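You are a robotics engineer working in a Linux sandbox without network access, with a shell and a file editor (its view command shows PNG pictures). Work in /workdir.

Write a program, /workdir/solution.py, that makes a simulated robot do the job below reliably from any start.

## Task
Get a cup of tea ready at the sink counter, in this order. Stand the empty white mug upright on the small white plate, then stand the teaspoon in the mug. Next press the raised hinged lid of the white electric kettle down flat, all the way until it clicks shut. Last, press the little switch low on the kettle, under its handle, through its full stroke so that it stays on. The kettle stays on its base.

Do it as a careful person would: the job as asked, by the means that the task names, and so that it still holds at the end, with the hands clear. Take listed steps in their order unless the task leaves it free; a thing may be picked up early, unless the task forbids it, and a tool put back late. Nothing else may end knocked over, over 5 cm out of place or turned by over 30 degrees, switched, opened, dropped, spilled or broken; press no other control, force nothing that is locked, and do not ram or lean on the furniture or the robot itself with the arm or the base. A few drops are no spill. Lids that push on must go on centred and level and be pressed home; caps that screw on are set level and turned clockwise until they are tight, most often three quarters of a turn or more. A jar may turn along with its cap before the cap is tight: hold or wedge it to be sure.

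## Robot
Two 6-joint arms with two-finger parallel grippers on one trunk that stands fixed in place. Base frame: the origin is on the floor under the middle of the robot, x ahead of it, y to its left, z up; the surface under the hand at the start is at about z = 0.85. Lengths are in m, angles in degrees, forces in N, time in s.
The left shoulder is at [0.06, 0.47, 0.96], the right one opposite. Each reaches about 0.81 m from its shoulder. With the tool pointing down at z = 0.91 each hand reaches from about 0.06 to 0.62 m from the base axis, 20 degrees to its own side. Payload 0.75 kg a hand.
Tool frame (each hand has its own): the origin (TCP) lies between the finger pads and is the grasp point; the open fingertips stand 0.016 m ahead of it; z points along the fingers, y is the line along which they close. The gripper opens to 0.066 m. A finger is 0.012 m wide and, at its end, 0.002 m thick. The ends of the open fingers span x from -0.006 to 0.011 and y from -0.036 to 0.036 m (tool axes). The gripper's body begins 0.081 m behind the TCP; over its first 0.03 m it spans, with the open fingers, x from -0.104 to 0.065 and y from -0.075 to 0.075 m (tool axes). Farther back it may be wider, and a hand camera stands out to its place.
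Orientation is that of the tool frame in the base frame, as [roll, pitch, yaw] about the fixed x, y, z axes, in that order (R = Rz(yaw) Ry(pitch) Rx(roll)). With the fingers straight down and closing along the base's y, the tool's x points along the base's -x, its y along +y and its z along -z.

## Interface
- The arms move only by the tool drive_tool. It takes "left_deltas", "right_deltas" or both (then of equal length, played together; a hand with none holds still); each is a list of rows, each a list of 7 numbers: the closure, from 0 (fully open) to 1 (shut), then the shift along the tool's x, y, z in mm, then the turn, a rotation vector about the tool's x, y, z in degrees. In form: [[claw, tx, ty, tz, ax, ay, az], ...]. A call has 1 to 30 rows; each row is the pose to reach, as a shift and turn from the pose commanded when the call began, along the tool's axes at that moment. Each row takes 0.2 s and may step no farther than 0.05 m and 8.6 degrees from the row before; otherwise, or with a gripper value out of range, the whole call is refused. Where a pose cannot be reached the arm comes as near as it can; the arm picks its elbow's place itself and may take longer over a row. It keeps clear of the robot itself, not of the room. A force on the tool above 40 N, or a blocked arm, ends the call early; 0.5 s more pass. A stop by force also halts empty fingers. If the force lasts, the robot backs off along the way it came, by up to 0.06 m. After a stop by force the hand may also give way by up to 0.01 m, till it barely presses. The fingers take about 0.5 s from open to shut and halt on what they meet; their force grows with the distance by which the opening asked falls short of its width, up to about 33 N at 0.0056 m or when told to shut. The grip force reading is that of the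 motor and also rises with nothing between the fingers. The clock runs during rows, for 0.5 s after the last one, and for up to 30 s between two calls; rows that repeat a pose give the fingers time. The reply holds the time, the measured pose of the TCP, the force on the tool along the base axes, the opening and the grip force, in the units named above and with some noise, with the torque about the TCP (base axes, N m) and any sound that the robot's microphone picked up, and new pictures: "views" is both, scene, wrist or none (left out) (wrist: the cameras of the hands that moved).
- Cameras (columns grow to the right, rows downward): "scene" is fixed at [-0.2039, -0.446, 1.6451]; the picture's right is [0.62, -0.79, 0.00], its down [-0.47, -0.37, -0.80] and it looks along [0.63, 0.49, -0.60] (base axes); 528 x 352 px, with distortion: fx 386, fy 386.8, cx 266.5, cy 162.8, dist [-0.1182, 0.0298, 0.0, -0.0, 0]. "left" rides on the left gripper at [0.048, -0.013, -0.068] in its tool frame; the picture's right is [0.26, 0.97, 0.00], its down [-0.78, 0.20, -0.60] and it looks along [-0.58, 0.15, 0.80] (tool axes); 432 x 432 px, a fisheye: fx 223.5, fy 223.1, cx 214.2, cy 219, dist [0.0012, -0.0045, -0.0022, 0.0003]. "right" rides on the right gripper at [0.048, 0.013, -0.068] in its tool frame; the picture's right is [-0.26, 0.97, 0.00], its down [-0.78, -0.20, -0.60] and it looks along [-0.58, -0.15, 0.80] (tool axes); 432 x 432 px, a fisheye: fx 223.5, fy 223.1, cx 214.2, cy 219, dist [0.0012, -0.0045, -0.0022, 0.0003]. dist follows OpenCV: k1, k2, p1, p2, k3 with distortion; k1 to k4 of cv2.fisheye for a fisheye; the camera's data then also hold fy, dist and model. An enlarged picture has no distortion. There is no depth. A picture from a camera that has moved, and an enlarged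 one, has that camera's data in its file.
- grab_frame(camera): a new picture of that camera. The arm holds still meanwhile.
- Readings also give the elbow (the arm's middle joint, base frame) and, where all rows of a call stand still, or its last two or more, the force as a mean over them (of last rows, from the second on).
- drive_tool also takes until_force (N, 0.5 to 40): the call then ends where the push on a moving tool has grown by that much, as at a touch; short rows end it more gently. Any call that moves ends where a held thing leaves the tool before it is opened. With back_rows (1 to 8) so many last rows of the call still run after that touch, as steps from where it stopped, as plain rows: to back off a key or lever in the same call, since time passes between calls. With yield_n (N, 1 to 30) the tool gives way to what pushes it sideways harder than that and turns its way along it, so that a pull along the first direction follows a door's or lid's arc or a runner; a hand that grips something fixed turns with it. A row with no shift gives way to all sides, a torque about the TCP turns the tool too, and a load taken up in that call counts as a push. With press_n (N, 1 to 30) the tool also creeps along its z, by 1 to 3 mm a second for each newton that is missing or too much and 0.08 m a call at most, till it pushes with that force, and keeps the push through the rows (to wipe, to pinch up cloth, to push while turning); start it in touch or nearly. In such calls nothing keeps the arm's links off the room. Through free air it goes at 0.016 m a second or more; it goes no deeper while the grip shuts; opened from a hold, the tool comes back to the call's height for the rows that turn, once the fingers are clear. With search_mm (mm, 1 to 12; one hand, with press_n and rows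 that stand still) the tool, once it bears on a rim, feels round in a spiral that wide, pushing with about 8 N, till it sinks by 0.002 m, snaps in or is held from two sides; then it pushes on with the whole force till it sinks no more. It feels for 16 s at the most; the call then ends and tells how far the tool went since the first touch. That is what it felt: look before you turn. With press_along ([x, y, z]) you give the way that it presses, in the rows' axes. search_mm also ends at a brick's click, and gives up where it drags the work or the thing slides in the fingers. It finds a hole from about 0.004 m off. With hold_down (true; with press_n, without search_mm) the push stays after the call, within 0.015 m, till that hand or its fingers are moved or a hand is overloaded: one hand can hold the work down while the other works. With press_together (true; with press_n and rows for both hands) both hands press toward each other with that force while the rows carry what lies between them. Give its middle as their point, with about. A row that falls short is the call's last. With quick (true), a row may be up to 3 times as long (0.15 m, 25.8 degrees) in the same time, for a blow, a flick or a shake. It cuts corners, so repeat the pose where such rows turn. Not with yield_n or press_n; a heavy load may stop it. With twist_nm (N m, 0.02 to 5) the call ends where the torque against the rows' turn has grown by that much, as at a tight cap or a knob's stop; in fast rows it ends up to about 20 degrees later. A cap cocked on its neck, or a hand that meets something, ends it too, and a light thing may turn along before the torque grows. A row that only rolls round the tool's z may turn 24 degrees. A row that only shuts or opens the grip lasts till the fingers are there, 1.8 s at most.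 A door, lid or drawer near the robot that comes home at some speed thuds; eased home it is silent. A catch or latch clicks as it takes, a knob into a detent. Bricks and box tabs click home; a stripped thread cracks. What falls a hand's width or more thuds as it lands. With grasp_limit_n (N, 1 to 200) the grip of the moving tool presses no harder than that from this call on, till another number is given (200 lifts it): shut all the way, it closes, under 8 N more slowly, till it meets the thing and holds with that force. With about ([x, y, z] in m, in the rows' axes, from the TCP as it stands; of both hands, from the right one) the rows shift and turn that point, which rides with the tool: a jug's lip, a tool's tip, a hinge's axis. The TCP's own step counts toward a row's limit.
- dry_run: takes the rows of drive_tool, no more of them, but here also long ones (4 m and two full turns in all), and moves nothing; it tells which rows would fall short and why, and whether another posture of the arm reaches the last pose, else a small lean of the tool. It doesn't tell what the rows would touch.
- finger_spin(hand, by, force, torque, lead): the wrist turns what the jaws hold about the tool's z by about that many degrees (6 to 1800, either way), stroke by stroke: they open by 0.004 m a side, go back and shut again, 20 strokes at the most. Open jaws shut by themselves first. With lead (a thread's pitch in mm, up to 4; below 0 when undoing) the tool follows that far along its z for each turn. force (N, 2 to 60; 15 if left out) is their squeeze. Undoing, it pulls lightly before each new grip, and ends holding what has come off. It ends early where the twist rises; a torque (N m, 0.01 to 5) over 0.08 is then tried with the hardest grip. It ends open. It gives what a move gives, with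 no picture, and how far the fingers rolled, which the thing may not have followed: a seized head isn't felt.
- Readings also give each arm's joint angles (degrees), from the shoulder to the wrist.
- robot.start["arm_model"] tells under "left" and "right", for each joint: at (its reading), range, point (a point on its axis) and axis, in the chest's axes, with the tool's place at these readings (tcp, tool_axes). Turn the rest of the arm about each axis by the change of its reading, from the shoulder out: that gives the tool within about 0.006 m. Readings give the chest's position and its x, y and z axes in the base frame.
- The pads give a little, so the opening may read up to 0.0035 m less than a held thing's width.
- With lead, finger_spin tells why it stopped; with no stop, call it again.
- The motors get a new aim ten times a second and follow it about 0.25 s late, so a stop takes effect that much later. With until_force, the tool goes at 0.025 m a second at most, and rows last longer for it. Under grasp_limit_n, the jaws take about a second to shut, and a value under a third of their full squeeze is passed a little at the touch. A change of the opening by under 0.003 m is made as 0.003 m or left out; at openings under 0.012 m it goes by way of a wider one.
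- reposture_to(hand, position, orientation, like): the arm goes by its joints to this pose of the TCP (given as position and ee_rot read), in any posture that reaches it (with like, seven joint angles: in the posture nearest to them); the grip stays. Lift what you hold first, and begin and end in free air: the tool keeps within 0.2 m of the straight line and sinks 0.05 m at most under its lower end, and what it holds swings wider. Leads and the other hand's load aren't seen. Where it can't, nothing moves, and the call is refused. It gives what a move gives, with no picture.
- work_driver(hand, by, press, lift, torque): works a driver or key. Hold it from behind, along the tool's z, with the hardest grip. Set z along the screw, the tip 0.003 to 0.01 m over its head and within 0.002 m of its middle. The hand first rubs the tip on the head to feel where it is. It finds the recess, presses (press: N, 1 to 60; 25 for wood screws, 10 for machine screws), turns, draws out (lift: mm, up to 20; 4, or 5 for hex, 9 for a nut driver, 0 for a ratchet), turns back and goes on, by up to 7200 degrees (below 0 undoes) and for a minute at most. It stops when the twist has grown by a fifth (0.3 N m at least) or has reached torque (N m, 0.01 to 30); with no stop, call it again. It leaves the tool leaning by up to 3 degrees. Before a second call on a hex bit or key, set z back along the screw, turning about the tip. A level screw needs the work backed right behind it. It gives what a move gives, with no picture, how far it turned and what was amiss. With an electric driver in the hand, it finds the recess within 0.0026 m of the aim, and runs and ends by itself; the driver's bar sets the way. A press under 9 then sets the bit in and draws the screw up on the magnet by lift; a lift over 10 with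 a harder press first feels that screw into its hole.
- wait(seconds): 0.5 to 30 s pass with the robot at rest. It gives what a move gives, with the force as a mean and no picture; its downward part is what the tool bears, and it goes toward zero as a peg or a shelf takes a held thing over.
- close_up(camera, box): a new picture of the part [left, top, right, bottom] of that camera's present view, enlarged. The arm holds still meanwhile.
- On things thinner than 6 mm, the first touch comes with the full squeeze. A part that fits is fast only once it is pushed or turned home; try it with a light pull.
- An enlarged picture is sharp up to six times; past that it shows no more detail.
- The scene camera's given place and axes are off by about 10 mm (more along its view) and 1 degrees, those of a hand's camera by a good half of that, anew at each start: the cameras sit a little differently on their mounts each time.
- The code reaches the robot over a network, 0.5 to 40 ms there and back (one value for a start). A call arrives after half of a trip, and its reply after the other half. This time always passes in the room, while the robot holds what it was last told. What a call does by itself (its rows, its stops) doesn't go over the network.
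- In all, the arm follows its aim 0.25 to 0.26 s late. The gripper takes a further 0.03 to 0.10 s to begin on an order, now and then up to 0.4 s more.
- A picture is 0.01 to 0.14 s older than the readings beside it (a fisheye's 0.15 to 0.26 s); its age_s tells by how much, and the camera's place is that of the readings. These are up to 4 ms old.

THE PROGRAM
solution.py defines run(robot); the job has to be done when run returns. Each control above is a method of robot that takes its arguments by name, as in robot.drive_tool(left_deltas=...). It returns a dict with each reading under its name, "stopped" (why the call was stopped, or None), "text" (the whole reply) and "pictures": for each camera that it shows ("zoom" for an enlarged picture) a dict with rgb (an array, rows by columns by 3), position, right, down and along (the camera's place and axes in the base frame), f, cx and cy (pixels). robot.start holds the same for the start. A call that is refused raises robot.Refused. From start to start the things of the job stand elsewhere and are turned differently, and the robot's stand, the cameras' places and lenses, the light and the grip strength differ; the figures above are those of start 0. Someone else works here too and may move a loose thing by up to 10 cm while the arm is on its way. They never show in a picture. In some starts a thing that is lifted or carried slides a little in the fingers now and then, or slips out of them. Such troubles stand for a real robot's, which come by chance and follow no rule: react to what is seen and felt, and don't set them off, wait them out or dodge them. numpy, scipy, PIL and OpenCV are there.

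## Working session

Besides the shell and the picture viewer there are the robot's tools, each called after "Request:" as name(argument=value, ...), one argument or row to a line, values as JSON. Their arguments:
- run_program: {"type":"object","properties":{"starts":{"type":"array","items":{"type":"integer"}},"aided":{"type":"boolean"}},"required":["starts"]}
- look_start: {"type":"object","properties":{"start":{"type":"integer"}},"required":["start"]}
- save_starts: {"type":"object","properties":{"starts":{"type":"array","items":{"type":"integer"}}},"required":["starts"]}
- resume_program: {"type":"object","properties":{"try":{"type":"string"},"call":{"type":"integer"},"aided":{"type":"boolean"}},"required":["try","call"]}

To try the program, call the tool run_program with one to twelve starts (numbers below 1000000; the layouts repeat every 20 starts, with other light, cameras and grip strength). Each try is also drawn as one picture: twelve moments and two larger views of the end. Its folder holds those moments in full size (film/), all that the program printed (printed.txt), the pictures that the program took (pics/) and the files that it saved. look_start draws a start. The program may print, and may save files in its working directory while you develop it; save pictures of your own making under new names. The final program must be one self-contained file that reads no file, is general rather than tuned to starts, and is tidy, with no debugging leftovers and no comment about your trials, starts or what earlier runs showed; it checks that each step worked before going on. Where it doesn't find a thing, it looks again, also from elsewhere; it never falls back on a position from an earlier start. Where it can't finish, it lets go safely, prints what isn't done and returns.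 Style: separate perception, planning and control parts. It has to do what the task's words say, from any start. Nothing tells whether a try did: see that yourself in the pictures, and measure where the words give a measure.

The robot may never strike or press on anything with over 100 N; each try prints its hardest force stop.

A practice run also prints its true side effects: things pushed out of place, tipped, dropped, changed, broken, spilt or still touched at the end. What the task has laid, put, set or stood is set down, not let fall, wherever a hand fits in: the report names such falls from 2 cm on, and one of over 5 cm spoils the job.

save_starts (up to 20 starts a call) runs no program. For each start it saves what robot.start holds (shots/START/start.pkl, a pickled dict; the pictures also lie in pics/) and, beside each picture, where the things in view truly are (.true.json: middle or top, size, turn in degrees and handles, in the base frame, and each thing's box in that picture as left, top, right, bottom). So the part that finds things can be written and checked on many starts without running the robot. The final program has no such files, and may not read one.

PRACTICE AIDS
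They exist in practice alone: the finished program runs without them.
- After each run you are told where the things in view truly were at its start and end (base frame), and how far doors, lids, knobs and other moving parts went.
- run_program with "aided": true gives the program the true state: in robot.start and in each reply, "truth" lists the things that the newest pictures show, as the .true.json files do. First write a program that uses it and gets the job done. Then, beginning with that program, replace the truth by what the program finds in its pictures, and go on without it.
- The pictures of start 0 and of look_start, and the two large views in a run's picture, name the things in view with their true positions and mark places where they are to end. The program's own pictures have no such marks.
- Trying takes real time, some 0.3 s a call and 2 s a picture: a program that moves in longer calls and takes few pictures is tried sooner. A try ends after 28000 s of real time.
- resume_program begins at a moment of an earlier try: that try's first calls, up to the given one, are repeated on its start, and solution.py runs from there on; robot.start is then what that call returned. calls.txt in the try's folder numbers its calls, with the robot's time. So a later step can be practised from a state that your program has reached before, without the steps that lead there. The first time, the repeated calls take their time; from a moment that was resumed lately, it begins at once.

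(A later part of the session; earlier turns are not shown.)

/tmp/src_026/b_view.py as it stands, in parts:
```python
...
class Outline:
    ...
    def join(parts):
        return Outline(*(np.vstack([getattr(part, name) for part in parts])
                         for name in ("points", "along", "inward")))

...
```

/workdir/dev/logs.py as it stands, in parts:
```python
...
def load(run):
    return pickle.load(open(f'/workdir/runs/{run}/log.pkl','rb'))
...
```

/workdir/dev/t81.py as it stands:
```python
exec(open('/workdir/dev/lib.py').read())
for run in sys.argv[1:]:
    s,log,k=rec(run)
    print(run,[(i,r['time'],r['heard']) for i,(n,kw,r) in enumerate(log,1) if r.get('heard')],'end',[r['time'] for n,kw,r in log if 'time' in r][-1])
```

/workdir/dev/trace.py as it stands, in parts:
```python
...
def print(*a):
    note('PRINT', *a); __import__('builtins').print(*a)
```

Request:
run_program(
  starts=[211,212,213,214,215,216,217,218,219,220],
)

```text
start 211: the program ran to its end; ended at 310 s after 204 calls; force stops 0; side effects: none; picture: runs/028_start211/film.png
truly, at the start (base frame, m): white mug middle [0.538, 0.177, 0.889], turned -44.0 degrees; small enamel plate middle [0.364, -0.107, 0.859], turned 137.0 degrees; teaspoon middle [0.444, -0.351, 0.853], turned 104.0 degrees; kettle lid middle [0.593, -0.125, 1.119], turned to 82.0 degrees (shut 0.0, open 82.0); kettle switch middle [0.602, -0.177, 0.889], turned to 0.0 degrees (shut 0.0, open 14.0); water jug middle [0.416, -0.6, 0.925], turned 0.0 degrees; sponge middle [0.281, -0.379, 0.87]; sink tap middle [0.603, 0.46, 1.053], turned to 0.0 degrees (shut 0.0, open 120.0); immersion heater middle [0.448, -0.48, 0.867], turned 180.0 degrees; coffee bean jar lid middle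 [0.26, -0.76, 0.964], turned -90.0 degrees; coffee bean jar middle [0.26, -0.76, 0.909], turned -90.0 degrees; sink blind winder middle [0.652, -0.426, 1.344], turned to 0.0 degrees (shut 0.0, open 1440.0); immersion heater plug middle [0.688, -0.55, 1.0], turned -90.0 degrees; kettle base plug middle [0.688, -0.36, 1.0], turned -90.0 degrees; immersion heater switch middle [0.67, -0.66, 0.993], turned to -0.0 degrees (shut 0.0, open 55.0)
truly, at the end (base frame, m): white mug middle [0.374, -0.124, 0.894], turned -63.0 degrees; small enamel plate middle [0.364, -0.108, 0.859], turned 137.0 degrees; teaspoon middle [0.382, -0.105, 0.914], turned -172.0 degrees; grounds mug top [0.365, -0.108, 0.861], turned -63.0 degrees; kettle lid middle [0.585, -0.08, 1.065], turned to -0.0 degrees (shut 0.0, open 82.0); kettle switch middle [0.603, -0.176, 0.879], turned to 14.0 degrees (shut 0.0, open 14.0); water jug middle [0.416, -0.6, 0.925], turned 0.0 degrees; sponge middle [0.281, -0.379, 0.87]; sink tap middle [0.603, 0.46, 1.053], turned to 0.0 degrees (shut 0.0, open 120.0); immersion heater middle [0.448, -0.48, 0.867], turned 180.0 degrees; coffee bean jar lid middle [0.26, -0.76, 0.964], turned -90.0 degrees; coffee bean jar middle [0.26, -0.76, 0.909], turned -90.0 degrees; sink blind winder middle [0.652, -0.426, 1.344], turned to 0.0 degrees (shut 0.0, open 1440.0); immersion heater plug middle [0.688, -0.55, 1.0], turned -90.0 degrees; kettle base plug middle [0.688, -0.36, 1.0], turned -90.0 degrees; immersion heater switch middle [0.67, -0.66, 0.993], turned to -0.0 degrees (shut 0.0, open 55.0)
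truly, parts that move: kettle lid turns from 0 (shut) to 82 (open) degrees: 82 at the start, -0 to 82 on the way, -0 at the end; kettle switch turns from 0 (shut) to 14 (open) degrees: 0 at the start, 0 to 14 on the way, 14 at the end; sink tap turns from 0 (shut) to 120 (open) degrees: 0 at the start, 0 to 0 on the way, 0 at the end; sink blind winder turns from 0 (shut) to 1440 (open) degrees: 0 at the start, 0 to 0 on the way, 0 at the end; immersion heater switch turns from 0 (shut) to 55 (open) degrees: -0 at the start, -0 to -0 on the way, -0 at the end
Done: mug on the plate, spoon in the mug, lid shut, kettle on.

start 212: the program ran to its end; ended at 429 s after 265 calls; force stops 0; side effects: none; picture: runs/028_start212/film.png
truly, at the start (base frame, m): white mug middle [0.529, 0.162, 0.889], turned -13.0 degrees; small enamel plate middle [0.353, -0.096, 0.86], turned -47.0 degrees; teaspoon middle [0.397, -0.375, 0.853], turned 102.0 degrees; grounds mug top [0.511, 0.166, 0.856], turned -13.0 degrees; kettle lid middle [0.593, -0.175, 1.119], turned to 82.0 degrees (shut 0.0, open 82.0); kettle switch middle [0.602, -0.227, 0.889], turned to 0.0 degrees (shut 0.0, open 14.0); sponge middle [0.281, -0.429, 0.87]; water jug middle [0.416, -0.65, 0.925], turned 0.0 degrees; sink tap middle [0.603, 0.41, 1.053], turned to 0.0 degrees (shut 0.0, open 120.0); immersion heater middle [0.448, -0.53, 0.867], turned 180.0 degrees; coffee bean jar lid middle [0.26, -0.81, 0.964], turned -90.0 degrees; sink blind winder middle [0.652, -0.476, 1.344], turned to 0.0 degrees (shut 0.0, open 1440.0); kettle base plug middle [0.688, -0.41, 1.0], turned -90.0 degrees; coffee bean jar middle [0.26, -0.81, 0.909], turned -90.0 degrees; immersion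 heater plug middle [0.688, -0.6, 1.0], turned -90.0 degrees
truly, at the end (base frame, m): white mug middle [0.371, -0.105, 0.894], turned -30.0 degrees; small enamel plate middle [0.353, -0.096, 0.86], turned -47.0 degrees; teaspoon middle [0.38, -0.094, 0.919], turned -171.0 degrees; grounds mug top [0.355, -0.096, 0.862], turned -30.0 degrees; kettle lid middle [0.583, -0.13, 1.066], turned to -0.0 degrees (shut 0.0, open 82.0); kettle switch middle [0.603, -0.227, 0.879], turned to 14.0 degrees (shut 0.0, open 14.0); sponge middle [0.281, -0.429, 0.87]; sink tap middle [0.603, 0.41, 1.053], turned to 0.0 degrees (shut 0.0, open 120.0); water jug middle [0.416, -0.65, 0.925], turned 0.0 degrees; immersion heater middle [0.448, -0.53, 0.867], turned 180.0 degrees; sink blind winder middle [0.652, -0.476, 1.344], turned to 0.0 degrees (shut 0.0, open 1440.0); coffee bean jar lid middle [0.26, -0.81, 0.964], turned -90.0 degrees; kettle base plug middle [0.688, -0.41, 1.0], turned -90.0 degrees; immersion heater plug middle [0.688, -0.6, 1.0], turned -90.0 degrees; coffee bean jar middle [0.26, -0.81, 0.909], turned -90.0 degrees
truly, parts that move: kettle lid turns from 0 (shut) to 82 (open) degrees: 82 at the start, -0 to 82 on the way, -0 at the end; kettle switch turns from 0 (shut) to 14 (open) degrees: 0 at the start, 0 to 14 on the way, 14 at the end; sink tap turns from 0 (shut) to 120 (open) degrees: 0 at the start, 0 to 0 on the way, 0 at the end; sink blind winder turns from 0 (shut) to 1440 (open) degrees: 0 at the start, 0 to 0 on the way, 0 at the end
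Beginning this step again, because the mug is not where it was.
Beginning this step again, because the right arm met something, or lost what it held.
Done: mug on the plate, spoon in the mug, lid shut, kettle on.

start 213: the program ran to its end; ended at 304 s after 204 calls; force stops 0; side effects: none; picture: runs/028_start213/film.png
truly, at the start (base frame, m): white mug middle [0.342, 0.23, 0.889], turned -79.0 degrees; small enamel plate middle [0.354, -0.002, 0.859], turned 62.0 degrees; teaspoon middle [0.414, -0.3, 0.853], turned 40.0 degrees; kettle lid middle [0.593, -0.075, 1.119], turned to 82.0 degrees (shut 0.0, open 82.0); kettle switch middle [0.602, -0.127, 0.889], turned to 0.0 degrees (shut 0.0, open 14.0); water jug middle [0.416, -0.55, 0.925], turned 0.0 degrees; coffee bean jar lid middle [0.26, -0.71, 0.964], turned -90.0 degrees; sink tap middle [0.603, 0.51, 1.053], turned to 0.0 degrees (shut 0.0, open 120.0); sponge middle [0.281, -0.329, 0.87]; immersion heater middle [0.448, -0.43, 0.867], turned 180.0 degrees; coffee bean jar middle [0.26, -0.71, 0.909], turned -90.0 degrees; sink blind winder middle [0.652, -0.376, 1.344], turned to 0.0 degrees (shut 0.0, open 1440.0); immersion heater plug middle [0.688, -0.5, 1.0], turned -90.0 degrees; ground coffee jar lid middle [0.25, -0.82, 0.934], turned -90.0 degrees; immersion heater switch middle [0.67, -0.61, 0.993], turned to -0.0 degrees (shut 0.0, open 55.0); ground coffee jar middle [0.25, -0.82, 0.894], turned -90.0 degrees
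truly, at the end (base frame, m): white mug middle [0.351, -0.019, 0.894], turned -97.0 degrees; small enamel plate middle [0.354, -0.002, 0.859], turned 62.0 degrees; teaspoon middle [0.374, 0.004, 0.916], turned -159.0 degrees; grounds mug top [0.353, -0.001, 0.861], turned -97.0 degrees; kettle lid middle [0.588, -0.028, 1.065], turned to -0.0 degrees (shut 0.0, open 82.0); kettle switch middle [0.604, -0.126, 0.88], turned to 14.0 degrees (shut 0.0, open 14.0); water jug middle [0.416, -0.55, 0.925], turned 0.0 degrees; coffee bean jar lid middle [0.26, -0.71, 0.964], turned -90.0 degrees; sink tap middle [0.603, 0.51, 1.053], turned to 0.0 degrees (shut 0.0, open 120.0); sponge middle [0.281, -0.329, 0.87]; immersion heater middle [0.448, -0.43, 0.867], turned 180.0 degrees; coffee bean jar middle [0.26, -0.71, 0.909], turned -90.0 degrees; sink blind winder middle [0.652, -0.376, 1.344], turned to 0.0 degrees (shut 0.0, open 1440.0); immersion heater plug middle [0.688, -0.5, 1.0], turned -90.0 degrees; ground coffee jar lid middle [0.25, -0.82, 0.934], turned -90.0 degrees; immersion heater switch middle [0.67, -0.61, 0.993], turned to -0.0 degrees (shut 0.0, open 55.0)
truly, parts that move: kettle lid turns from 0 (shut) to 82 (open) degrees: 82 at the start, -0 to 82 on the way, -0 at the end; kettle switch turns from 0 (shut) to 14 (open) degrees: 0 at the start, 0 to 14 on the way, 14 at the end; sink tap turns from 0 (shut) to 120 (open) degrees: 0 at the start, 0 to 0 on the way, 0 at the end; sink blind winder turns from 0 (shut) to 1440 (open) degrees: 0 at the start, 0 to 0 on the way, 0 at the end; immersion heater switch turns from 0 (shut) to 55 (open) degrees: -0 at the start, -0 to -0 on the way, -0 at the end
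Done: mug on the plate, spoon in the mug, lid shut, kettle on.

start 214: the program ran to its end; ended at 312 s after 200 calls; force stops 0; side effects: none; picture: runs/028_start214/film.png
truly, at the start (base frame, m): white mug middle [0.483, 0.272, 0.889], turned -14.0 degrees; small enamel plate middle [0.348, -0.089, 0.862], turned 160.0 degrees; teaspoon middle [0.442, -0.297, 0.853], turned 46.0 degrees; kettle lid middle [0.593, -0.075, 1.119], turned to 82.0 degrees (shut 0.0, open 82.0); kettle switch middle [0.602, -0.127, 0.889], turned to 0.0 degrees (shut 0.0, open 14.0); water jug middle [0.416, -0.55, 0.925], turned 0.0 degrees; coffee bean jar lid middle [0.26, -0.71, 0.964], turned -90.0 degrees; sponge middle [0.281, -0.329, 0.87]; sink tap middle [0.603, 0.51, 1.053], turned to 0.0 degrees (shut 0.0, open 120.0); immersion heater middle [0.448, -0.43, 0.867], turned 180.0 degrees; coffee bean jar middle [0.26, -0.71, 0.909], turned -90.0 degrees; sink blind winder middle [0.652, -0.376, 1.344], turned to 0.0 degrees (shut 0.0, open 1440.0); immersion heater plug middle [0.688, -0.5, 1.0], turned -90.0 degrees; ground coffee jar lid middle [0.25, -0.82, 0.934], turned -90.0 degrees; immersion heater switch middle [0.67, -0.61, 0.993], turned to -0.0 degrees (shut 0.0, open 55.0); kettle base plug middle [0.688, -0.31, 1.0], turned -90.0 degrees
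truly, at the end (base frame, m): white mug middle [0.365, -0.103, 0.896], turned -49.0 degrees; small enamel plate middle [0.348, -0.089, 0.862], turned 160.0 degrees; teaspoon middle [0.381, -0.085, 0.921], turned -170.0 degrees; grounds mug top [0.351, -0.089, 0.863], turned -49.0 degrees; kettle lid middle [0.585, -0.026, 1.065], turned to -0.0 degrees (shut 0.0, open 82.0); kettle switch middle [0.6, -0.123, 0.879], turned to 14.0 degrees (shut 0.0, open 14.0); water jug middle [0.416, -0.55, 0.925], turned 0.0 degrees; sink tap middle [0.603, 0.51, 1.053], turned to 0.0 degrees (shut 0.0, open 120.0); coffee bean jar lid middle [0.26, -0.71, 0.964], turned -90.0 degrees; sponge middle [0.281, -0.329, 0.87]; immersion heater middle [0.448, -0.43, 0.867], turned 180.0 degrees; coffee bean jar middle [0.26, -0.71, 0.909], turned -90.0 degrees; sink blind winder middle [0.652, -0.376, 1.344], turned to 0.0 degrees (shut 0.0, open 1440.0); immersion heater plug middle [0.688, -0.5, 1.0], turned -90.0 degrees; ground coffee jar lid middle [0.25, -0.82, 0.934], turned -90.0 degrees; immersion heater switch middle [0.67, -0.61, 0.993], turned to -0.0 degrees (shut 0.0, open 55.0)
truly, parts that move: kettle lid turns from 0 (shut) to 82 (open) degrees: 82 at the start, -0 to 82 on the way, -0 at the end; kettle switch turns from 0 (shut) to 14 (open) degrees: 0 at the start, 0 to 14 on the way, 14 at the end; sink tap turns from 0 (shut) to 120 (open) degrees: 0 at the start, 0 to 0 on the way, 0 at the end; sink blind winder turns from 0 (shut) to 1440 (open) degrees: 0 at the start, 0 to 0 on the way, 0 at the end; immersion heater switch turns from 0 (shut) to 55 (open) degrees: -0 at the start, -0 to -0 on the way, -0 at the end
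Done: mug on the plate, spoon in the mug, lid shut, kettle on.

start 215: the program ran to its end; ended at 393 s after 267 calls; force stops 0; side effects: none; picture: runs/028_start215/film.png
truly, at the start (base frame, m): white mug middle [0.367, 0.111, 0.889], turned -65.0 degrees; small enamel plate middle [0.352, -0.174, 0.861], turned -164.0 degrees; teaspoon middle [0.501, -0.316, 0.853], turned 138.0 degrees; grounds mug top [0.359, 0.128, 0.856], turned -65.0 degrees; kettle lid middle [0.593, -0.125, 1.119], turned to 82.0 degrees (shut 0.0, open 82.0); kettle switch middle [0.602, -0.177, 0.889], turned to 0.0 degrees (shut 0.0, open 14.0); water jug middle [0.416, -0.6, 0.925], turned 0.0 degrees; sponge middle [0.281, -0.379, 0.87]; sink tap middle [0.603, 0.46, 1.053], turned to 0.0 degrees (shut 0.0, open 120.0); immersion heater middle [0.448, -0.48, 0.867], turned 180.0 degrees; coffee bean jar lid middle [0.26, -0.76, 0.964], turned -90.0 degrees; coffee bean jar middle [0.26, -0.76, 0.909], turned -90.0 degrees; sink blind winder middle [0.652, -0.426, 1.344], turned to 0.0 degrees (shut 0.0, open 1440.0); immersion heater plug middle [0.688, -0.55, 1.0], turned -90.0 degrees; kettle base plug middle [0.688, -0.36, 1.0], turned -90.0 degrees; immersion heater switch middle [0.67, -0.66, 0.993], turned to -0.0 degrees (shut 0.0, open 55.0)
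truly, at the end (base frame, m): white mug middle [0.355, -0.192, 0.895], turned -81.0 degrees; small enamel plate middle [0.352, -0.174, 0.861], turned -164.0 degrees; teaspoon middle [0.371, -0.171, 0.915], turned -173.0 degrees; grounds mug top [0.351, -0.173, 0.862], turned -81.0 degrees; kettle lid middle [0.584, -0.079, 1.065], turned to -0.0 degrees (shut 0.0, open 82.0); kettle switch middle [0.601, -0.176, 0.879], turned to 14.0 degrees (shut 0.0, open 14.0); water jug middle [0.416, -0.6, 0.925], turned 0.0 degrees; sponge middle [0.281, -0.379, 0.87]; sink tap middle [0.603, 0.46, 1.053], turned to 0.0 degrees (shut 0.0, open 120.0); immersion heater middle [0.448, -0.48, 0.867], turned 180.0 degrees; coffee bean jar lid middle [0.26, -0.76, 0.964], turned -90.0 degrees; coffee bean jar middle [0.26, -0.76, 0.909], turned -90.0 degrees; sink blind winder middle [0.652, -0.426, 1.344], turned to 0.0 degrees (shut 0.0, open 1440.0); immersion heater plug middle [0.688, -0.55, 1.0], turned -90.0 degrees; kettle base plug middle [0.688, -0.36, 1.0], turned -90.0 degrees; immersion heater switch middle [0.67, -0.66, 0.993], turned to -0.0 degrees (shut 0.0, open 55.0)
truly, parts that move: kettle lid turns from 0 (shut) to 82 (open) degrees: 82 at the start, -0 to 82 on the way, -0 at the end; kettle switch turns from 0 (shut) to 14 (open) degrees: 0 at the start, 0 to 14 on the way, 14 at the end; sink tap turns from 0 (shut) to 120 (open) degrees: 0 at the start, 0 to 0 on the way, 0 at the end; sink blind winder turns from 0 (shut) to 1440 (open) degrees: 0 at the start, 0 to 0 on the way, 0 at the end; immersion heater switch turns from 0 (shut) to 55 (open) degrees: -0 at the start, -0 to -0 on the way, -0 at the end
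Done: mug on the plate, spoon in the mug, lid shut, kettle on.

start 216: the program ran to its end; ended at 305 s after 204 calls; force stops 0; side effects: none; picture: runs/028_start216/film.png
truly, at the start (base frame, m): white mug middle [0.42, 0.252, 0.889], turned -23.0 degrees; small enamel plate middle [0.357, -0.027, 0.859], turned -116.0 degrees; teaspoon middle [0.411, -0.251, 0.853], turned 12.0 degrees; kettle lid middle [0.593, -0.075, 1.119], turned to 82.0 degrees (shut 0.0, open 82.0); kettle switch middle [0.602, -0.127, 0.889], turned to 0.0 degrees (shut 0.0, open 14.0); water jug middle [0.416, -0.55, 0.925], turned 0.0 degrees; coffee bean jar lid middle [0.26, -0.71, 0.964], turned -90.0 degrees; sponge middle [0.281, -0.329, 0.87]; sink tap middle [0.603, 0.51, 1.053], turned to 0.0 degrees (shut 0.0, open 120.0); immersion heater middle [0.448, -0.43, 0.867], turned 180.0 degrees; coffee bean jar middle [0.26, -0.71, 0.909], turned -90.0 degrees; sink blind winder middle [0.652, -0.376, 1.344], turned to 0.0 degrees (shut 0.0, open 1440.0); immersion heater plug middle [0.688, -0.5, 1.0], turned -90.0 degrees; ground coffee jar lid middle [0.25, -0.82, 0.934], turned -90.0 degrees; immersion heater switch middle [0.67, -0.61, 0.993], turned to -0.0 degrees (shut 0.0, open 55.0); kettle base plug middle [0.688, -0.31, 1.0], turned -90.0 degrees
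truly, at the end (base frame, m): white mug middle [0.37, -0.041, 0.894], turned -49.0 degrees; small enamel plate middle [0.357, -0.027, 0.859], turned -116.0 degrees; teaspoon middle [0.356, -0.009, 0.914], turned -87.0 degrees; grounds mug top [0.358, -0.027, 0.861], turned -49.0 degrees; kettle lid middle [0.587, -0.025, 1.065], turned to -0.0 degrees (shut 0.0, open 82.0); kettle switch middle [0.603, -0.121, 0.879], turned to 14.0 degrees (shut 0.0, open 14.0); water jug middle [0.416, -0.55, 0.925], turned 0.0 degrees; coffee bean jar lid middle [0.26, -0.71, 0.964], turned -90.0 degrees; sink tap middle [0.603, 0.51, 1.053], turned to 0.0 degrees (shut 0.0, open 120.0); sponge middle [0.281, -0.329, 0.87]; immersion heater middle [0.448, -0.43, 0.867], turned 180.0 degrees; coffee bean jar middle [0.26, -0.71, 0.909], turned -90.0 degrees; sink blind winder middle [0.652, -0.376, 1.344], turned to 0.0 degrees (shut 0.0, open 1440.0); immersion heater plug middle [0.688, -0.5, 1.0], turned -90.0 degrees; ground coffee jar lid middle [0.25, -0.82, 0.934], turned -90.0 degrees; immersion heater switch middle [0.67, -0.61, 0.993], turned to -0.0 degrees (shut 0.0, open 55.0)
truly, parts that move: kettle lid turns from 0 (shut) to 82 (open) degrees: 82 at the start, -0 to 82 on the way, -0 at the end; kettle switch turns from 0 (shut) to 14 (open) degrees: 0 at the start, 0 to 14 on the way, 14 at the end; sink tap turns from 0 (shut) to 120 (open) degrees: 0 at the start, 0 to 0 on the way, 0 at the end; sink blind winder turns from 0 (shut) to 1440 (open) degrees: 0 at the start, 0 to 0 on the way, 0 at the end; immersion heater switch turns from 0 (shut) to 55 (open) degrees: -0 at the start, -0 to -0 on the way, -0 at the end
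Done: mug on the plate, spoon in the mug, lid shut, kettle on.

start 217: the program ran to its end; ended at 412 s after 290 calls; force stops 0; side effects: none; picture: runs/028_start217/film.png
truly, at the start (base frame, m): white mug middle [0.486, 0.175, 0.889], turned -150.0 degrees; small enamel plate middle [0.351, -0.144, 0.862], turned 179.0 degrees; teaspoon middle [0.499, -0.246, 0.853], turned 120.0 degrees; grounds mug top [0.502, 0.184, 0.856], turned -150.0 degrees; kettle lid middle [0.593, -0.125, 1.119], turned to 82.0 degrees (shut 0.0, open 82.0); water jug middle [0.416, -0.6, 0.925], turned 0.0 degrees; sponge middle [0.281, -0.379, 0.87]; sink tap middle [0.603, 0.46, 1.053], turned to 0.0 degrees (shut 0.0, open 120.0); immersion heater middle [0.448, -0.48, 0.867], turned 180.0 degrees; coffee bean jar lid middle [0.26, -0.76, 0.964], turned -90.0 degrees; coffee bean jar middle [0.26, -0.76, 0.909], turned -90.0 degrees; sink blind winder middle [0.652, -0.426, 1.344], turned to 0.0 degrees (shut 0.0, open 1440.0); immersion heater plug middle [0.688, -0.55, 1.0], turned -90.0 degrees; kettle base plug middle [0.688, -0.36, 1.0], turned -90.0 degrees; immersion heater switch middle [0.67, -0.66, 0.993], turned to -0.0 degrees (shut 0.0, open 55.0)
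truly, at the end (base frame, m): white mug middle [0.334, -0.144, 0.897], turned 172.0 degrees; small enamel plate middle [0.351, -0.144, 0.862], turned 179.0 degrees; teaspoon middle [0.373, -0.137, 0.918], turned -152.0 degrees; grounds mug top [0.351, -0.146, 0.863], turned 172.0 degrees; kettle lid middle [0.584, -0.082, 1.065], turned to -0.0 degrees (shut 0.0, open 82.0); water jug middle [0.416, -0.6, 0.925], turned 0.0 degrees; sponge middle [0.281, -0.379, 0.87]; sink tap middle [0.603, 0.46, 1.053], turned to 0.0 degrees (shut 0.0, open 120.0); immersion heater middle [0.448, -0.48, 0.867], turned 180.0 degrees; coffee bean jar lid middle [0.26, -0.76, 0.964], turned -90.0 degrees; coffee bean jar middle [0.26, -0.76, 0.909], turned -90.0 degrees; sink blind winder middle [0.652, -0.426, 1.344], turned to 0.0 degrees (shut 0.0, open 1440.0); immersion heater plug middle [0.688, -0.55, 1.0], turned -90.0 degrees; kettle base plug middle [0.688, -0.36, 1.0], turned -90.0 degrees; immersion heater switch middle [0.67, -0.66, 0.993], turned to -0.0 degrees (shut 0.0, open 55.0); immersion heater cord middle [0.65, -0.503, 0.875]
truly, parts that move: kettle lid turns from 0 (shut) to 82 (open) degrees: 82 at the start, -0 to 82 on the way, -0 at the end; sink tap turns from 0 (shut) to 120 (open) degrees: 0 at the start, 0 to 0 on the way, 0 at the end; sink blind winder turns from 0 (shut) to 1440 (open) degrees: 0 at the start, 0 to 0 on the way, 0 at the end; immersion heater switch turns from 0 (shut) to 55 (open) degrees: -0 at the start, -0 to -0 on the way, -0 at the end; kettle switch turns from 0 (shut) to 14 (open) degrees: 0 at the start, 0 to 14 on the way, 14 at the end
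Beginning this step again, because the right arm met something, or lost what it held.
Done: mug on the plate, spoon in the mug, lid shut, kettle on.

start 218: the program ran to its end; ended at 322 s after 213 calls; force stops 0; side effects: none; picture: runs/028_start218/film.png
truly, at the start (base frame, m): white mug middle [0.446, 0.224, 0.889], turned 44.0 degrees; small enamel plate middle [0.356, 0.02, 0.859], turned 5.0 degrees; teaspoon middle [0.44, -0.311, 0.853], turned -97.0 degrees; grounds mug top [0.433, 0.211, 0.856], turned 44.0 degrees; kettle lid middle [0.593, -0.125, 1.119], turned to 82.0 degrees (shut 0.0, open 82.0); kettle switch middle [0.602, -0.177, 0.889], turned to 0.0 degrees (shut 0.0, open 14.0); water jug middle [0.416, -0.6, 0.925], turned 0.0 degrees; sponge middle [0.281, -0.379, 0.87]; sink tap middle [0.603, 0.46, 1.053], turned to 0.0 degrees (shut 0.0, open 120.0); immersion heater middle [0.448, -0.48, 0.867], turned 180.0 degrees; coffee bean jar lid middle [0.26, -0.76, 0.964], turned -90.0 degrees; coffee bean jar middle [0.26, -0.76, 0.909], turned -90.0 degrees; sink blind winder middle [0.652, -0.426, 1.344], turned to 0.0 degrees (shut 0.0, open 1440.0); immersion heater plug middle [0.688, -0.55, 1.0], turned -90.0 degrees; kettle base plug middle [0.688, -0.36, 1.0], turned -90.0 degrees; immersion heater switch middle [0.67, -0.66, 0.993], turned to -0.0 degrees (shut 0.0, open 55.0)
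truly, at the end (base frame, m): white mug middle [0.374, 0.026, 0.894], turned 18.0 degrees; small enamel plate middle [0.356, 0.019, 0.859], turned 5.0 degrees; teaspoon middle [0.353, 0.038, 0.914], turned -78.0 degrees; grounds mug top [0.356, 0.02, 0.861], turned 18.0 degrees; kettle lid middle [0.586, -0.078, 1.065], turned to -0.0 degrees (shut 0.0, open 82.0); kettle switch middle [0.603, -0.175, 0.879], turned to 14.0 degrees (shut 0.0, open 14.0); water jug middle [0.416, -0.6, 0.925], turned 0.0 degrees; sponge middle [0.281, -0.379, 0.87]; sink tap middle [0.603, 0.46, 1.053], turned to 0.0 degrees (shut 0.0, open 120.0); immersion heater middle [0.448, -0.48, 0.867], turned 180.0 degrees; coffee bean jar lid middle [0.26, -0.76, 0.964], turned -90.0 degrees; coffee bean jar middle [0.26, -0.76, 0.909], turned -90.0 degrees; sink blind winder middle [0.652, -0.426, 1.344], turned to 0.0 degrees (shut 0.0, open 1440.0); immersion heater plug middle [0.688, -0.55, 1.0], turned -90.0 degrees; kettle base plug middle [0.688, -0.36, 1.0], turned -90.0 degrees; immersion heater switch middle [0.67, -0.66, 0.993], turned to -0.0 degrees (shut 0.0, open 55.0)
truly, parts that move: kettle lid turns from 0 (shut) to 82 (open) degrees: 82 at the start, -0 to 82 on the way, -0 at the end; kettle switch turns from 0 (shut) to 14 (open) degrees: 0 at the start, 0 to 14 on the way, 14 at the end; sink tap turns from 0 (shut) to 120 (open) degrees: 0 at the start, 0 to 0 on the way, 0 at the end; sink blind winder turns from 0 (shut) to 1440 (open) degrees: 0 at the start, 0 to 0 on the way, 0 at the end; immersion heater switch turns from 0 (shut) to 55 (open) degrees: -0 at the start, -0 to -0 on the way, -0 at the end
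Done: mug on the plate, spoon in the mug, lid shut, kettle on.

start 219: the program ran to its end; ended at 385 s after 263 calls; force stops 0; side effects: none; picture: runs/028_start219/film.png
truly, at the start (base frame, m): white mug middle [0.561, 0.077, 0.889], turned 98.0 degrees; small enamel plate middle [0.36, -0.179, 0.859], turned 36.0 degrees; teaspoon middle [0.389, -0.342, 0.853], turned -23.0 degrees; kettle lid middle [0.593, -0.175, 1.119], turned to 82.0 degrees (shut 0.0, open 82.0); kettle switch middle [0.602, -0.227, 0.889], turned to 0.0 degrees (shut 0.0, open 14.0); sponge middle [0.281, -0.429, 0.87]; water jug middle [0.416, -0.65, 0.925], turned 0.0 degrees; sink tap middle [0.603, 0.41, 1.053], turned to 0.0 degrees (shut 0.0, open 120.0); immersion heater middle [0.448, -0.53, 0.867], turned 180.0 degrees; coffee bean jar lid middle [0.26, -0.81, 0.964], turned -90.0 degrees; sink blind winder middle [0.652, -0.476, 1.344], turned to 0.0 degrees (shut 0.0, open 1440.0); kettle base plug middle [0.688, -0.41, 1.0], turned -90.0 degrees; coffee bean jar middle [0.26, -0.81, 0.909], turned -90.0 degrees; immersion heater plug middle [0.688, -0.6, 1.0], turned -90.0 degrees
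truly, at the end (base frame, m): white mug middle [0.364, -0.161, 0.894], turned 72.0 degrees; small enamel plate middle [0.36, -0.179, 0.859], turned 36.0 degrees; teaspoon middle [0.358, -0.156, 0.917], turned -95.0 degrees; grounds mug top [0.358, -0.179, 0.861], turned 72.0 degrees; kettle lid middle [0.583, -0.129, 1.065], turned to -0.0 degrees (shut 0.0, open 82.0); kettle switch middle [0.6, -0.226, 0.879], turned to 14.0 degrees (shut 0.0, open 14.0); sponge middle [0.281, -0.429, 0.87]; water jug middle [0.416, -0.65, 0.925], turned 0.0 degrees; sink tap middle [0.603, 0.41, 1.053], turned to 0.0 degrees (shut 0.0, open 120.0); immersion heater middle [0.448, -0.53, 0.867], turned 180.0 degrees; coffee bean jar lid middle [0.26, -0.81, 0.964], turned -90.0 degrees; sink blind winder middle [0.652, -0.476, 1.344], turned to 0.0 degrees (shut 0.0, open 1440.0); kettle base plug middle [0.688, -0.41, 1.0], turned -90.0 degrees; coffee bean jar middle [0.26, -0.81, 0.909], turned -90.0 degrees; immersion heater plug middle [0.688, -0.6, 1.0], turned -90.0 degrees
truly, parts that move: kettle lid turns from 0 (shut) to 82 (open) degrees: 82 at the start, -0 to 82 on the way, -0 at the end; kettle switch turns from 0 (shut) to 14 (open) degrees: 0 at the start, 0 to 14 on the way, 14 at the end; sink tap turns from 0 (shut) to 120 (open) degrees: 0 at the start, 0 to 0 on the way, 0 at the end; sink blind winder turns from 0 (shut) to 1440 (open) degrees: 0 at the start, 0 to 0 on the way, 0 at the end; immersion heater switch turns from 0 (shut) to 55 (open) degrees: -0 at the start, -0 to -0 on the way, -0 at the end
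Done: mug on the plate, spoon in the mug, lid shut, kettle on.

start 220: the program ran to its end; ended at 320 s after 215 calls; force stops 0; side effects: none; picture: runs/028_start220/film.png
truly, at the start (base frame, m): white mug middle [0.47, 0.12, 0.889], turned -60.0 degrees; small enamel plate middle [0.354, -0.099, 0.86], turned -104.0 degrees; teaspoon middle [0.464, -0.325, 0.853], turned 132.0 degrees; grounds mug top [0.461, 0.136, 0.856], turned -60.0 degrees; kettle lid middle [0.593, -0.125, 1.119], turned to 82.0 degrees (shut 0.0, open 82.0); kettle switch middle [0.602, -0.177, 0.889], turned to 0.0 degrees (shut 0.0, open 14.0); water jug middle [0.416, -0.6, 0.925], turned 0.0 degrees; sponge middle [0.281, -0.379, 0.87]; sink tap middle [0.603, 0.46, 1.053], turned to 0.0 degrees (shut 0.0, open 120.0); immersion heater middle [0.448, -0.48, 0.867], turned 180.0 degrees; coffee bean jar lid middle [0.26, -0.76, 0.964], turned -90.0 degrees; coffee bean jar middle [0.26, -0.76, 0.909], turned -90.0 degrees; sink blind winder middle [0.652, -0.426, 1.344], turned to 0.0 degrees (shut 0.0, open 1440.0); immersion heater plug middle [0.688, -0.55, 1.0], turned -90.0 degrees; kettle base plug middle [0.688, -0.36, 1.0], turned -90.0 degrees; immersion heater switch middle [0.67, -0.66, 0.993], turned to -0.0 degrees (shut 0.0, open 55.0)
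truly, at the end (base frame, m): white mug middle [0.361, -0.117, 0.894], turned -68.0 degrees; small enamel plate middle [0.355, -0.099, 0.859], turned -104.0 degrees; teaspoon middle [0.371, -0.101, 0.914], turned -170.0 degrees; grounds mug top [0.354, -0.1, 0.861], turned -68.0 degrees; kettle lid middle [0.584, -0.08, 1.065], turned to -0.0 degrees (shut 0.0, open 82.0); kettle switch middle [0.601, -0.177, 0.879], turned to 14.0 degrees (shut 0.0, open 14.0); water jug middle [0.416, -0.6, 0.925], turned 0.0 degrees; sponge middle [0.281, -0.379, 0.87]; sink tap middle [0.603, 0.46, 1.053], turned to 0.0 degrees (shut 0.0, open 120.0); immersion heater middle [0.448, -0.48, 0.867], turned 180.0 degrees; coffee bean jar lid middle [0.26, -0.76, 0.964], turned -90.0 degrees; coffee bean jar middle [0.26, -0.76, 0.909], turned -90.0 degrees; sink blind winder middle [0.652, -0.426, 1.344], turned to 0.0 degrees (shut 0.0, open 1440.0); immersion heater plug middle [0.688, -0.55, 1.0], turned -90.0 degrees; kettle base plug middle [0.688, -0.36, 1.0], turned -90.0 degrees; immersion heater switch middle [0.67, -0.66, 0.993], turned to -0.0 degrees (shut 0.0, open 55.0)
truly, parts that move: kettle lid turns from 0 (shut) to 82 (open) degrees: 82 at the start, -0 to 82 on the way, -0 at the end; kettle switch turns from 0 (shut) to 14 (open) degrees: 0 at the start, 0 to 14 on the way, 14 at the end; sink tap turns from 0 (shut) to 120 (open) degrees: 0 at the start, 0 to 0 on the way, 0 at the end; sink blind winder turns from 0 (shut) to 1440 (open) degrees: 0 at the start, 0 to 0 on the way, 0 at the end; immersion heater switch turns from 0 (shut) to 55 (open) degrees: -0 at the start, -0 to -0 on the way, -0 at the end
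Done: mug on the plate, spoon in the mug, lid shut, kettle on.
```

```bash
cd /workdir && python dev/t81.py $(cd runs; ls -d 028_*) 2>&1 | cut -c1-160; for s in 212 217; do echo == $s; grep -n -B3 -A1 '!! .*[a-z]* [a-zA-Z].*\(left\|slip\|lost\|held\)' runs/028_start$s/notes.txt | cut -c1-220; done; grep -h "rim_is_crossed\|lid_angle\|lamp" runs/028_*/notes.txt | cut -d' ' -f2- | sort | uniq -c
```

```text
028_start211 [(162, 248.9, 'click'), (187, 279.2, 'click')] end 310.5
028_start212 [(223, 366.3, 'click'), (247, 396.6, 'click')] end 428.5
028_start213 [(162, 240.6, 'click'), (186, 270.6, 'click')] end 303.8
028_start214 [(156, 246.6, 'click'), (182, 279.0, 'click')] end 312.2
028_start215 [(227, 331.2, 'click'), (250, 360.9, 'click')] end 392.9
028_start216 [(162, 241.1, 'click'), (186, 271.9, 'click')] end 304.9
028_start217 [(253, 358.4, 'click'), (276, 388.3, 'click')] end 412.4
028_start218 [(172, 260.1, 'click'), (196, 290.5, 'click')] end 322.2
028_start219 [(221, 322.4, 'click'), (245, 353.2, 'click')] end 385.4
028_start220 [(174, 259.3, 'click'), (197, 288.4, 'click')] end 320.0
== 212
72-[117] refind_spoon P[393.4, -375.4, 850.0]h101z[0.0, 0.0, 1.0]
73-[122]   sight r 76 [1, 0, 0, 0, 0, 0] tip [400, -416, 860] open 34.0
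74-[128] press 4.5 1.8/8 0.1/12 0.1/18 -0.2/22
75:[132] !! None stopped in row 4 (right hand): the held thing left the tool; the commanded pose is now the measured one
76-[132] PRINT Beginning this step again, because the right arm met something, or lost what it held.
== 217
87-[157] refind_spoon P[498.8, -248.6, 850.0]h120z[0.0, 0.0, 1.0]
88-[161]   sight r 91 [0, 0, -1, 0, 0, 0] tip [519, -283, 859] open 34.0
89-[166] press 4.8 1.3/6 0.7/4 0.7/12
90:[168] !! None stopped in row 6 (right hand): the held thing left the tool; the commanded pose is now the measured one
91-[168] PRINT Beginning this step again, because the right arm met something, or lost what it held.
     10 lamp_is_lit True
      3 lid_angle 0
      6 lid_angle 2
      1 lid_angle 4
      2 rim_is_crossed False
     10 rim_is_crossed True
```

View /workdir/runs/028_start217/film.png

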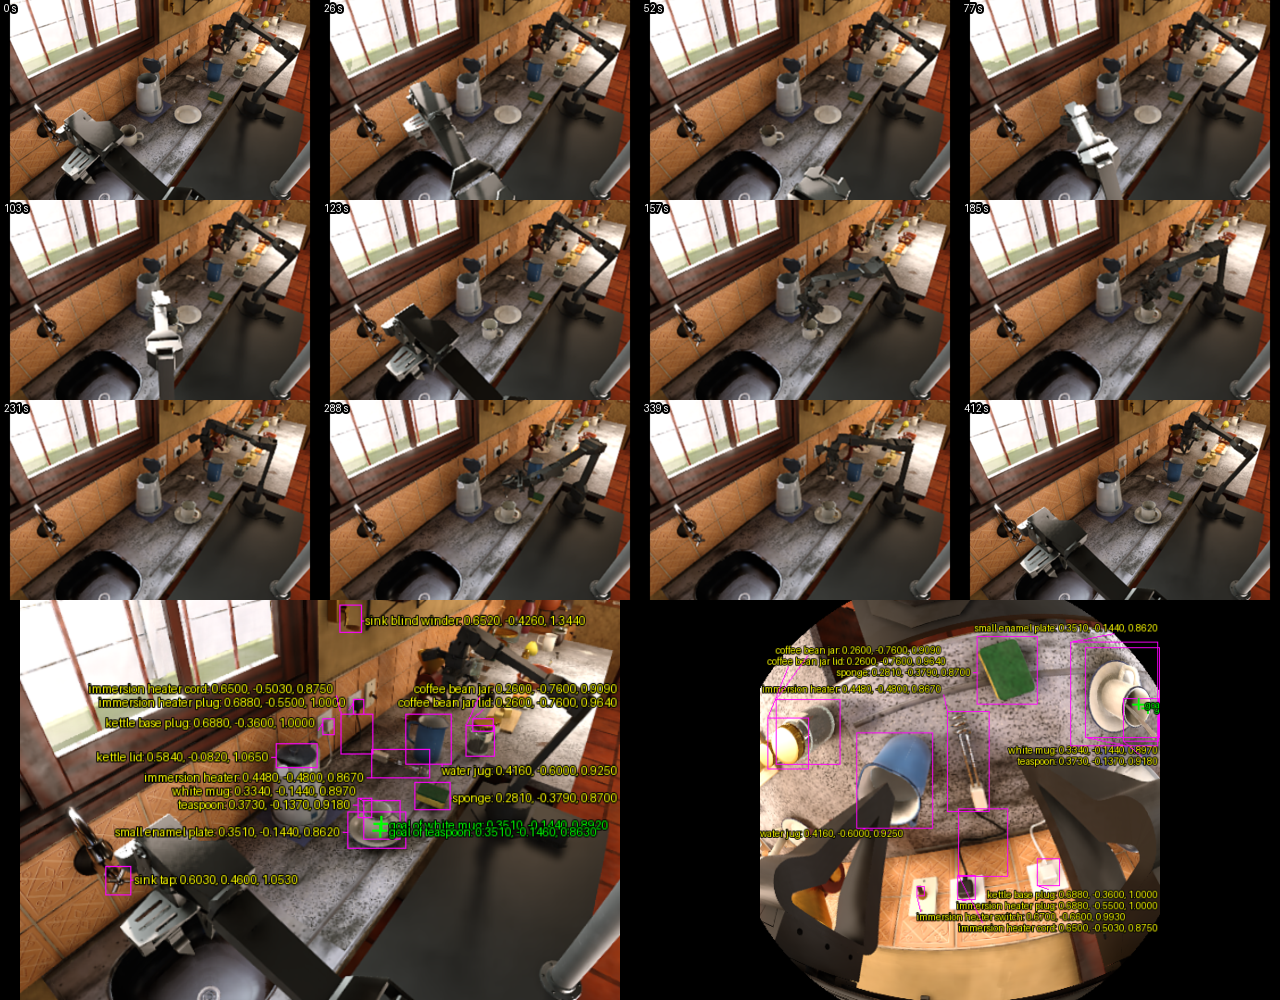

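```bash
cd /workdir && cat > dev/t91.py <<'EOF'
import sys,glob,pickle,numpy as np
for run in sys.argv[1:]:
    s,log,keeps=pickle.load(open(f'/workdir/runs/{run}/rec.pkl','rb'))
    for i,(name,kw,r) in enumerate(log):
        if 'grasp_limit_n' in kw:
            side='right' if 'right_deltas' in kw else 'left'
            w=[(round(1000*x[2][side+'_gripper_width'],1),round(x[2][side+'_grip_force']),round(1000*(x[2][side+'_position'][2]-r[side+'_position'][2])),'LOST' if x[2].get('stopped') else '') for x in log[i:i+4] if side+'_gripper_width' in x[2]]
            if r[side+'_position'][2]<0.89: print(run,i+1,side,' '.join('%s/%s/%s%s'%x for x in w))
EOF
python dev/t91.py $(cd runs; ls -d 028_* 027_* 024_*)
```

```text
024_start101 116 right 12.0/25/0 12.0/25/41 12.0/25/43 12.0/25/147
024_start102 172 right 12.1/25/0 12.1/25/39 11.8/25/41 11.8/25/133
024_start103 111 right 12.0/26/0 12.0/26/39 12.0/26/41 12.0/26/118
024_start104 102 right 12.0/22/0 12.0/22/35 12.0/22/40 12.0/22/42
024_start105 121 right 12.1/26/0 11.9/25/39 11.9/25/42 11.9/25/38
024_start106 110 right 11.8/33/0 11.8/33/39 11.8/33/42 11.8/33/39
024_start107 109 right 11.9/33/0 11.9/33/40 11.9/33/43 11.9/33/117
024_start108 128 right 11.8/26/0 11.8/26/41 11.8/26/46 11.8/26/150
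024_start109 102 right 11.9/30/0 11.9/30/39 11.9/29/43 11.9/30/123
024_start110 177 right 11.8/33/0 11.8/32/40 11.8/33/132 11.8/33/211
027_start104 131 right 12.0/22/0 0.0/17/36LOST 0.0/17/103 0.0/17/272
027_start104 170 right 12.0/21/0 12.0/22/37 12.0/22/41 12.0/21/42
028_start211 110 right 11.8/33/0 11.8/33/38 11.8/32/40 11.8/33/141
028_start212 129 right 12.0/25/0 11.8/25/38 11.8/26/40 0.0/20/62LOST
028_start212 171 right 12.0/25/0 11.8/25/37 11.8/25/39 11.8/25/41
028_start213 106 right 11.8/33/0 11.8/33/40 11.8/33/42 11.8/33/39
028_start214 99 right 11.8/33/0 11.8/33/40 11.8/33/43 11.8/33/39
028_start215 172 right 11.9/33/0 11.9/33/39 11.9/34/41 11.9/33/130
028_start216 111 right 11.8/34/0 11.8/33/39 11.8/33/42 11.8/33/39
028_start217 167 right 11.9/33/0 0.0/23/34LOST 0.0/23/101 0.0/23/247
028_start217 202 right 11.9/33/0 11.9/34/39 11.9/33/43 11.9/33/75
028_start218 114 right 11.9/33/0 11.9/33/40 11.9/33/42 11.9/33/119
028_start219 169 right 11.8/33/0 11.8/33/38 11.8/33/41 11.8/32/41
028_start220 114 right 11.9/33/0 11.9/33/40 11.9/33/42 11.9/33/144
```

```bash
cd /workdir && cp -r src /tmp/src_028 && cat src/*.py > solution.py && python -m py_compile solution.py && python dev/lint.py && grep -n "open(\|pickle\|truth\|note(\|keep(\|import " solution.py; grep -n -B3 "^# ====" solution.py | grep -v "====" | head -60 | cut -c1-90; grep -n "#" solution.py | grep -v "====" | cut -c1-110; md5sum solution.py
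```

```text
unused []
undefined []
long [] 2394 lines
8:from contextlib import suppress
9:from dataclasses import dataclass, replace
10:from itertools import chain, product
12:import cv2
13:import numpy as np
14:from scipy import ndimage
15:from scipy.optimize import least_squares
16:from scipy.spatial.transform import Rotation
15-from scipy.optimize import least_squares
16-from scipy.spatial.transform import Rotation
17-
19-# Geometry
--
97-    return np.linalg.norm(step[:3]) < distance and np.linalg.norm(step[3:]) < angle
98-
99-
101-# Perception: pictures
--
382-    return through.any(axis=1) | beside
383-
384-
386-# Perception: the counter's map, and a camera's pose on it
--
491-    return given_pose.nudged(best[:6])
492-
493-
495-# Perception: the fingers in the hand's own camera
--
588-    return given.nudged(np.mean(steps, axis=0)) if steps else None
589-
590-
592-# Perception: mug and plate, by the edge between their white enamel and their dark rim
--
776-    return len(hidden) > 0 and np.linalg.norm(hidden.mean(axis=0)) > 0.9
777-
778-
780-# Perception: the kettle. Its frame stands under its middle, with x towards the handle
--
917-    return bool(blue.max() > max(150, 2.5 * np.percentile(blue, 25)))
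918-
919-
921-# Perception: the spoon. Its frame lies under its middle, with x towards the bowl.
--
1126-    return float(np.percentile(y, 99.5)) if len(y) > 300 else None
1127-
1128-
1130-# Perception: the fixed camera
--
1169-        return CounterMap([tile.at(self.view.pose) for tile in tiles])
1170-
1171-
1173-# Planning: the arm's kinematics
--
1230-    return Pose(tip - axes @ FINGERTIP, axes)
1231-
1232-
1234-# Planning: keeping clear of things
--
1367-    return best if gap(best) > min(0.008, wanted - 0.005) else None
1368-
1369-
1371-# Planning: the moves
--
1659-    return plan_push(kettle, poses_of, (52, 60), blocks)
1660-
1661-
1663-# Control: one arm
--
19:# Geometry
101:# Perception: pictures
386:# Perception: the counter's map, and a camera's pose on it
495:# Perception: the fingers in the hand's own camera
592:# Perception: mug and plate, by the edge between their white enamel and their dark rim
780:# Perception: the kettle. Its frame stands under its middle, with x towards the handle.
921:# Perception: the spoon. Its frame lies under its middle, with x towards the bowl.
1130:# Perception: the fixed camera
1173:# Planning: the arm's kinematics
1234:# Planning: keeping clear of things
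1371:# Planning: the moves
1663:# Control: one arm
1902:# The job
1930:    # ---- getting about
1968:    # ---- finding things
2085:    # ---- the mug
2155:    # ---- the spoon
2276:    # ---- the kettle
2342:    # ---- trouble, and the end
9b863f811fdd689789181f008b449f7a  solution.py
```

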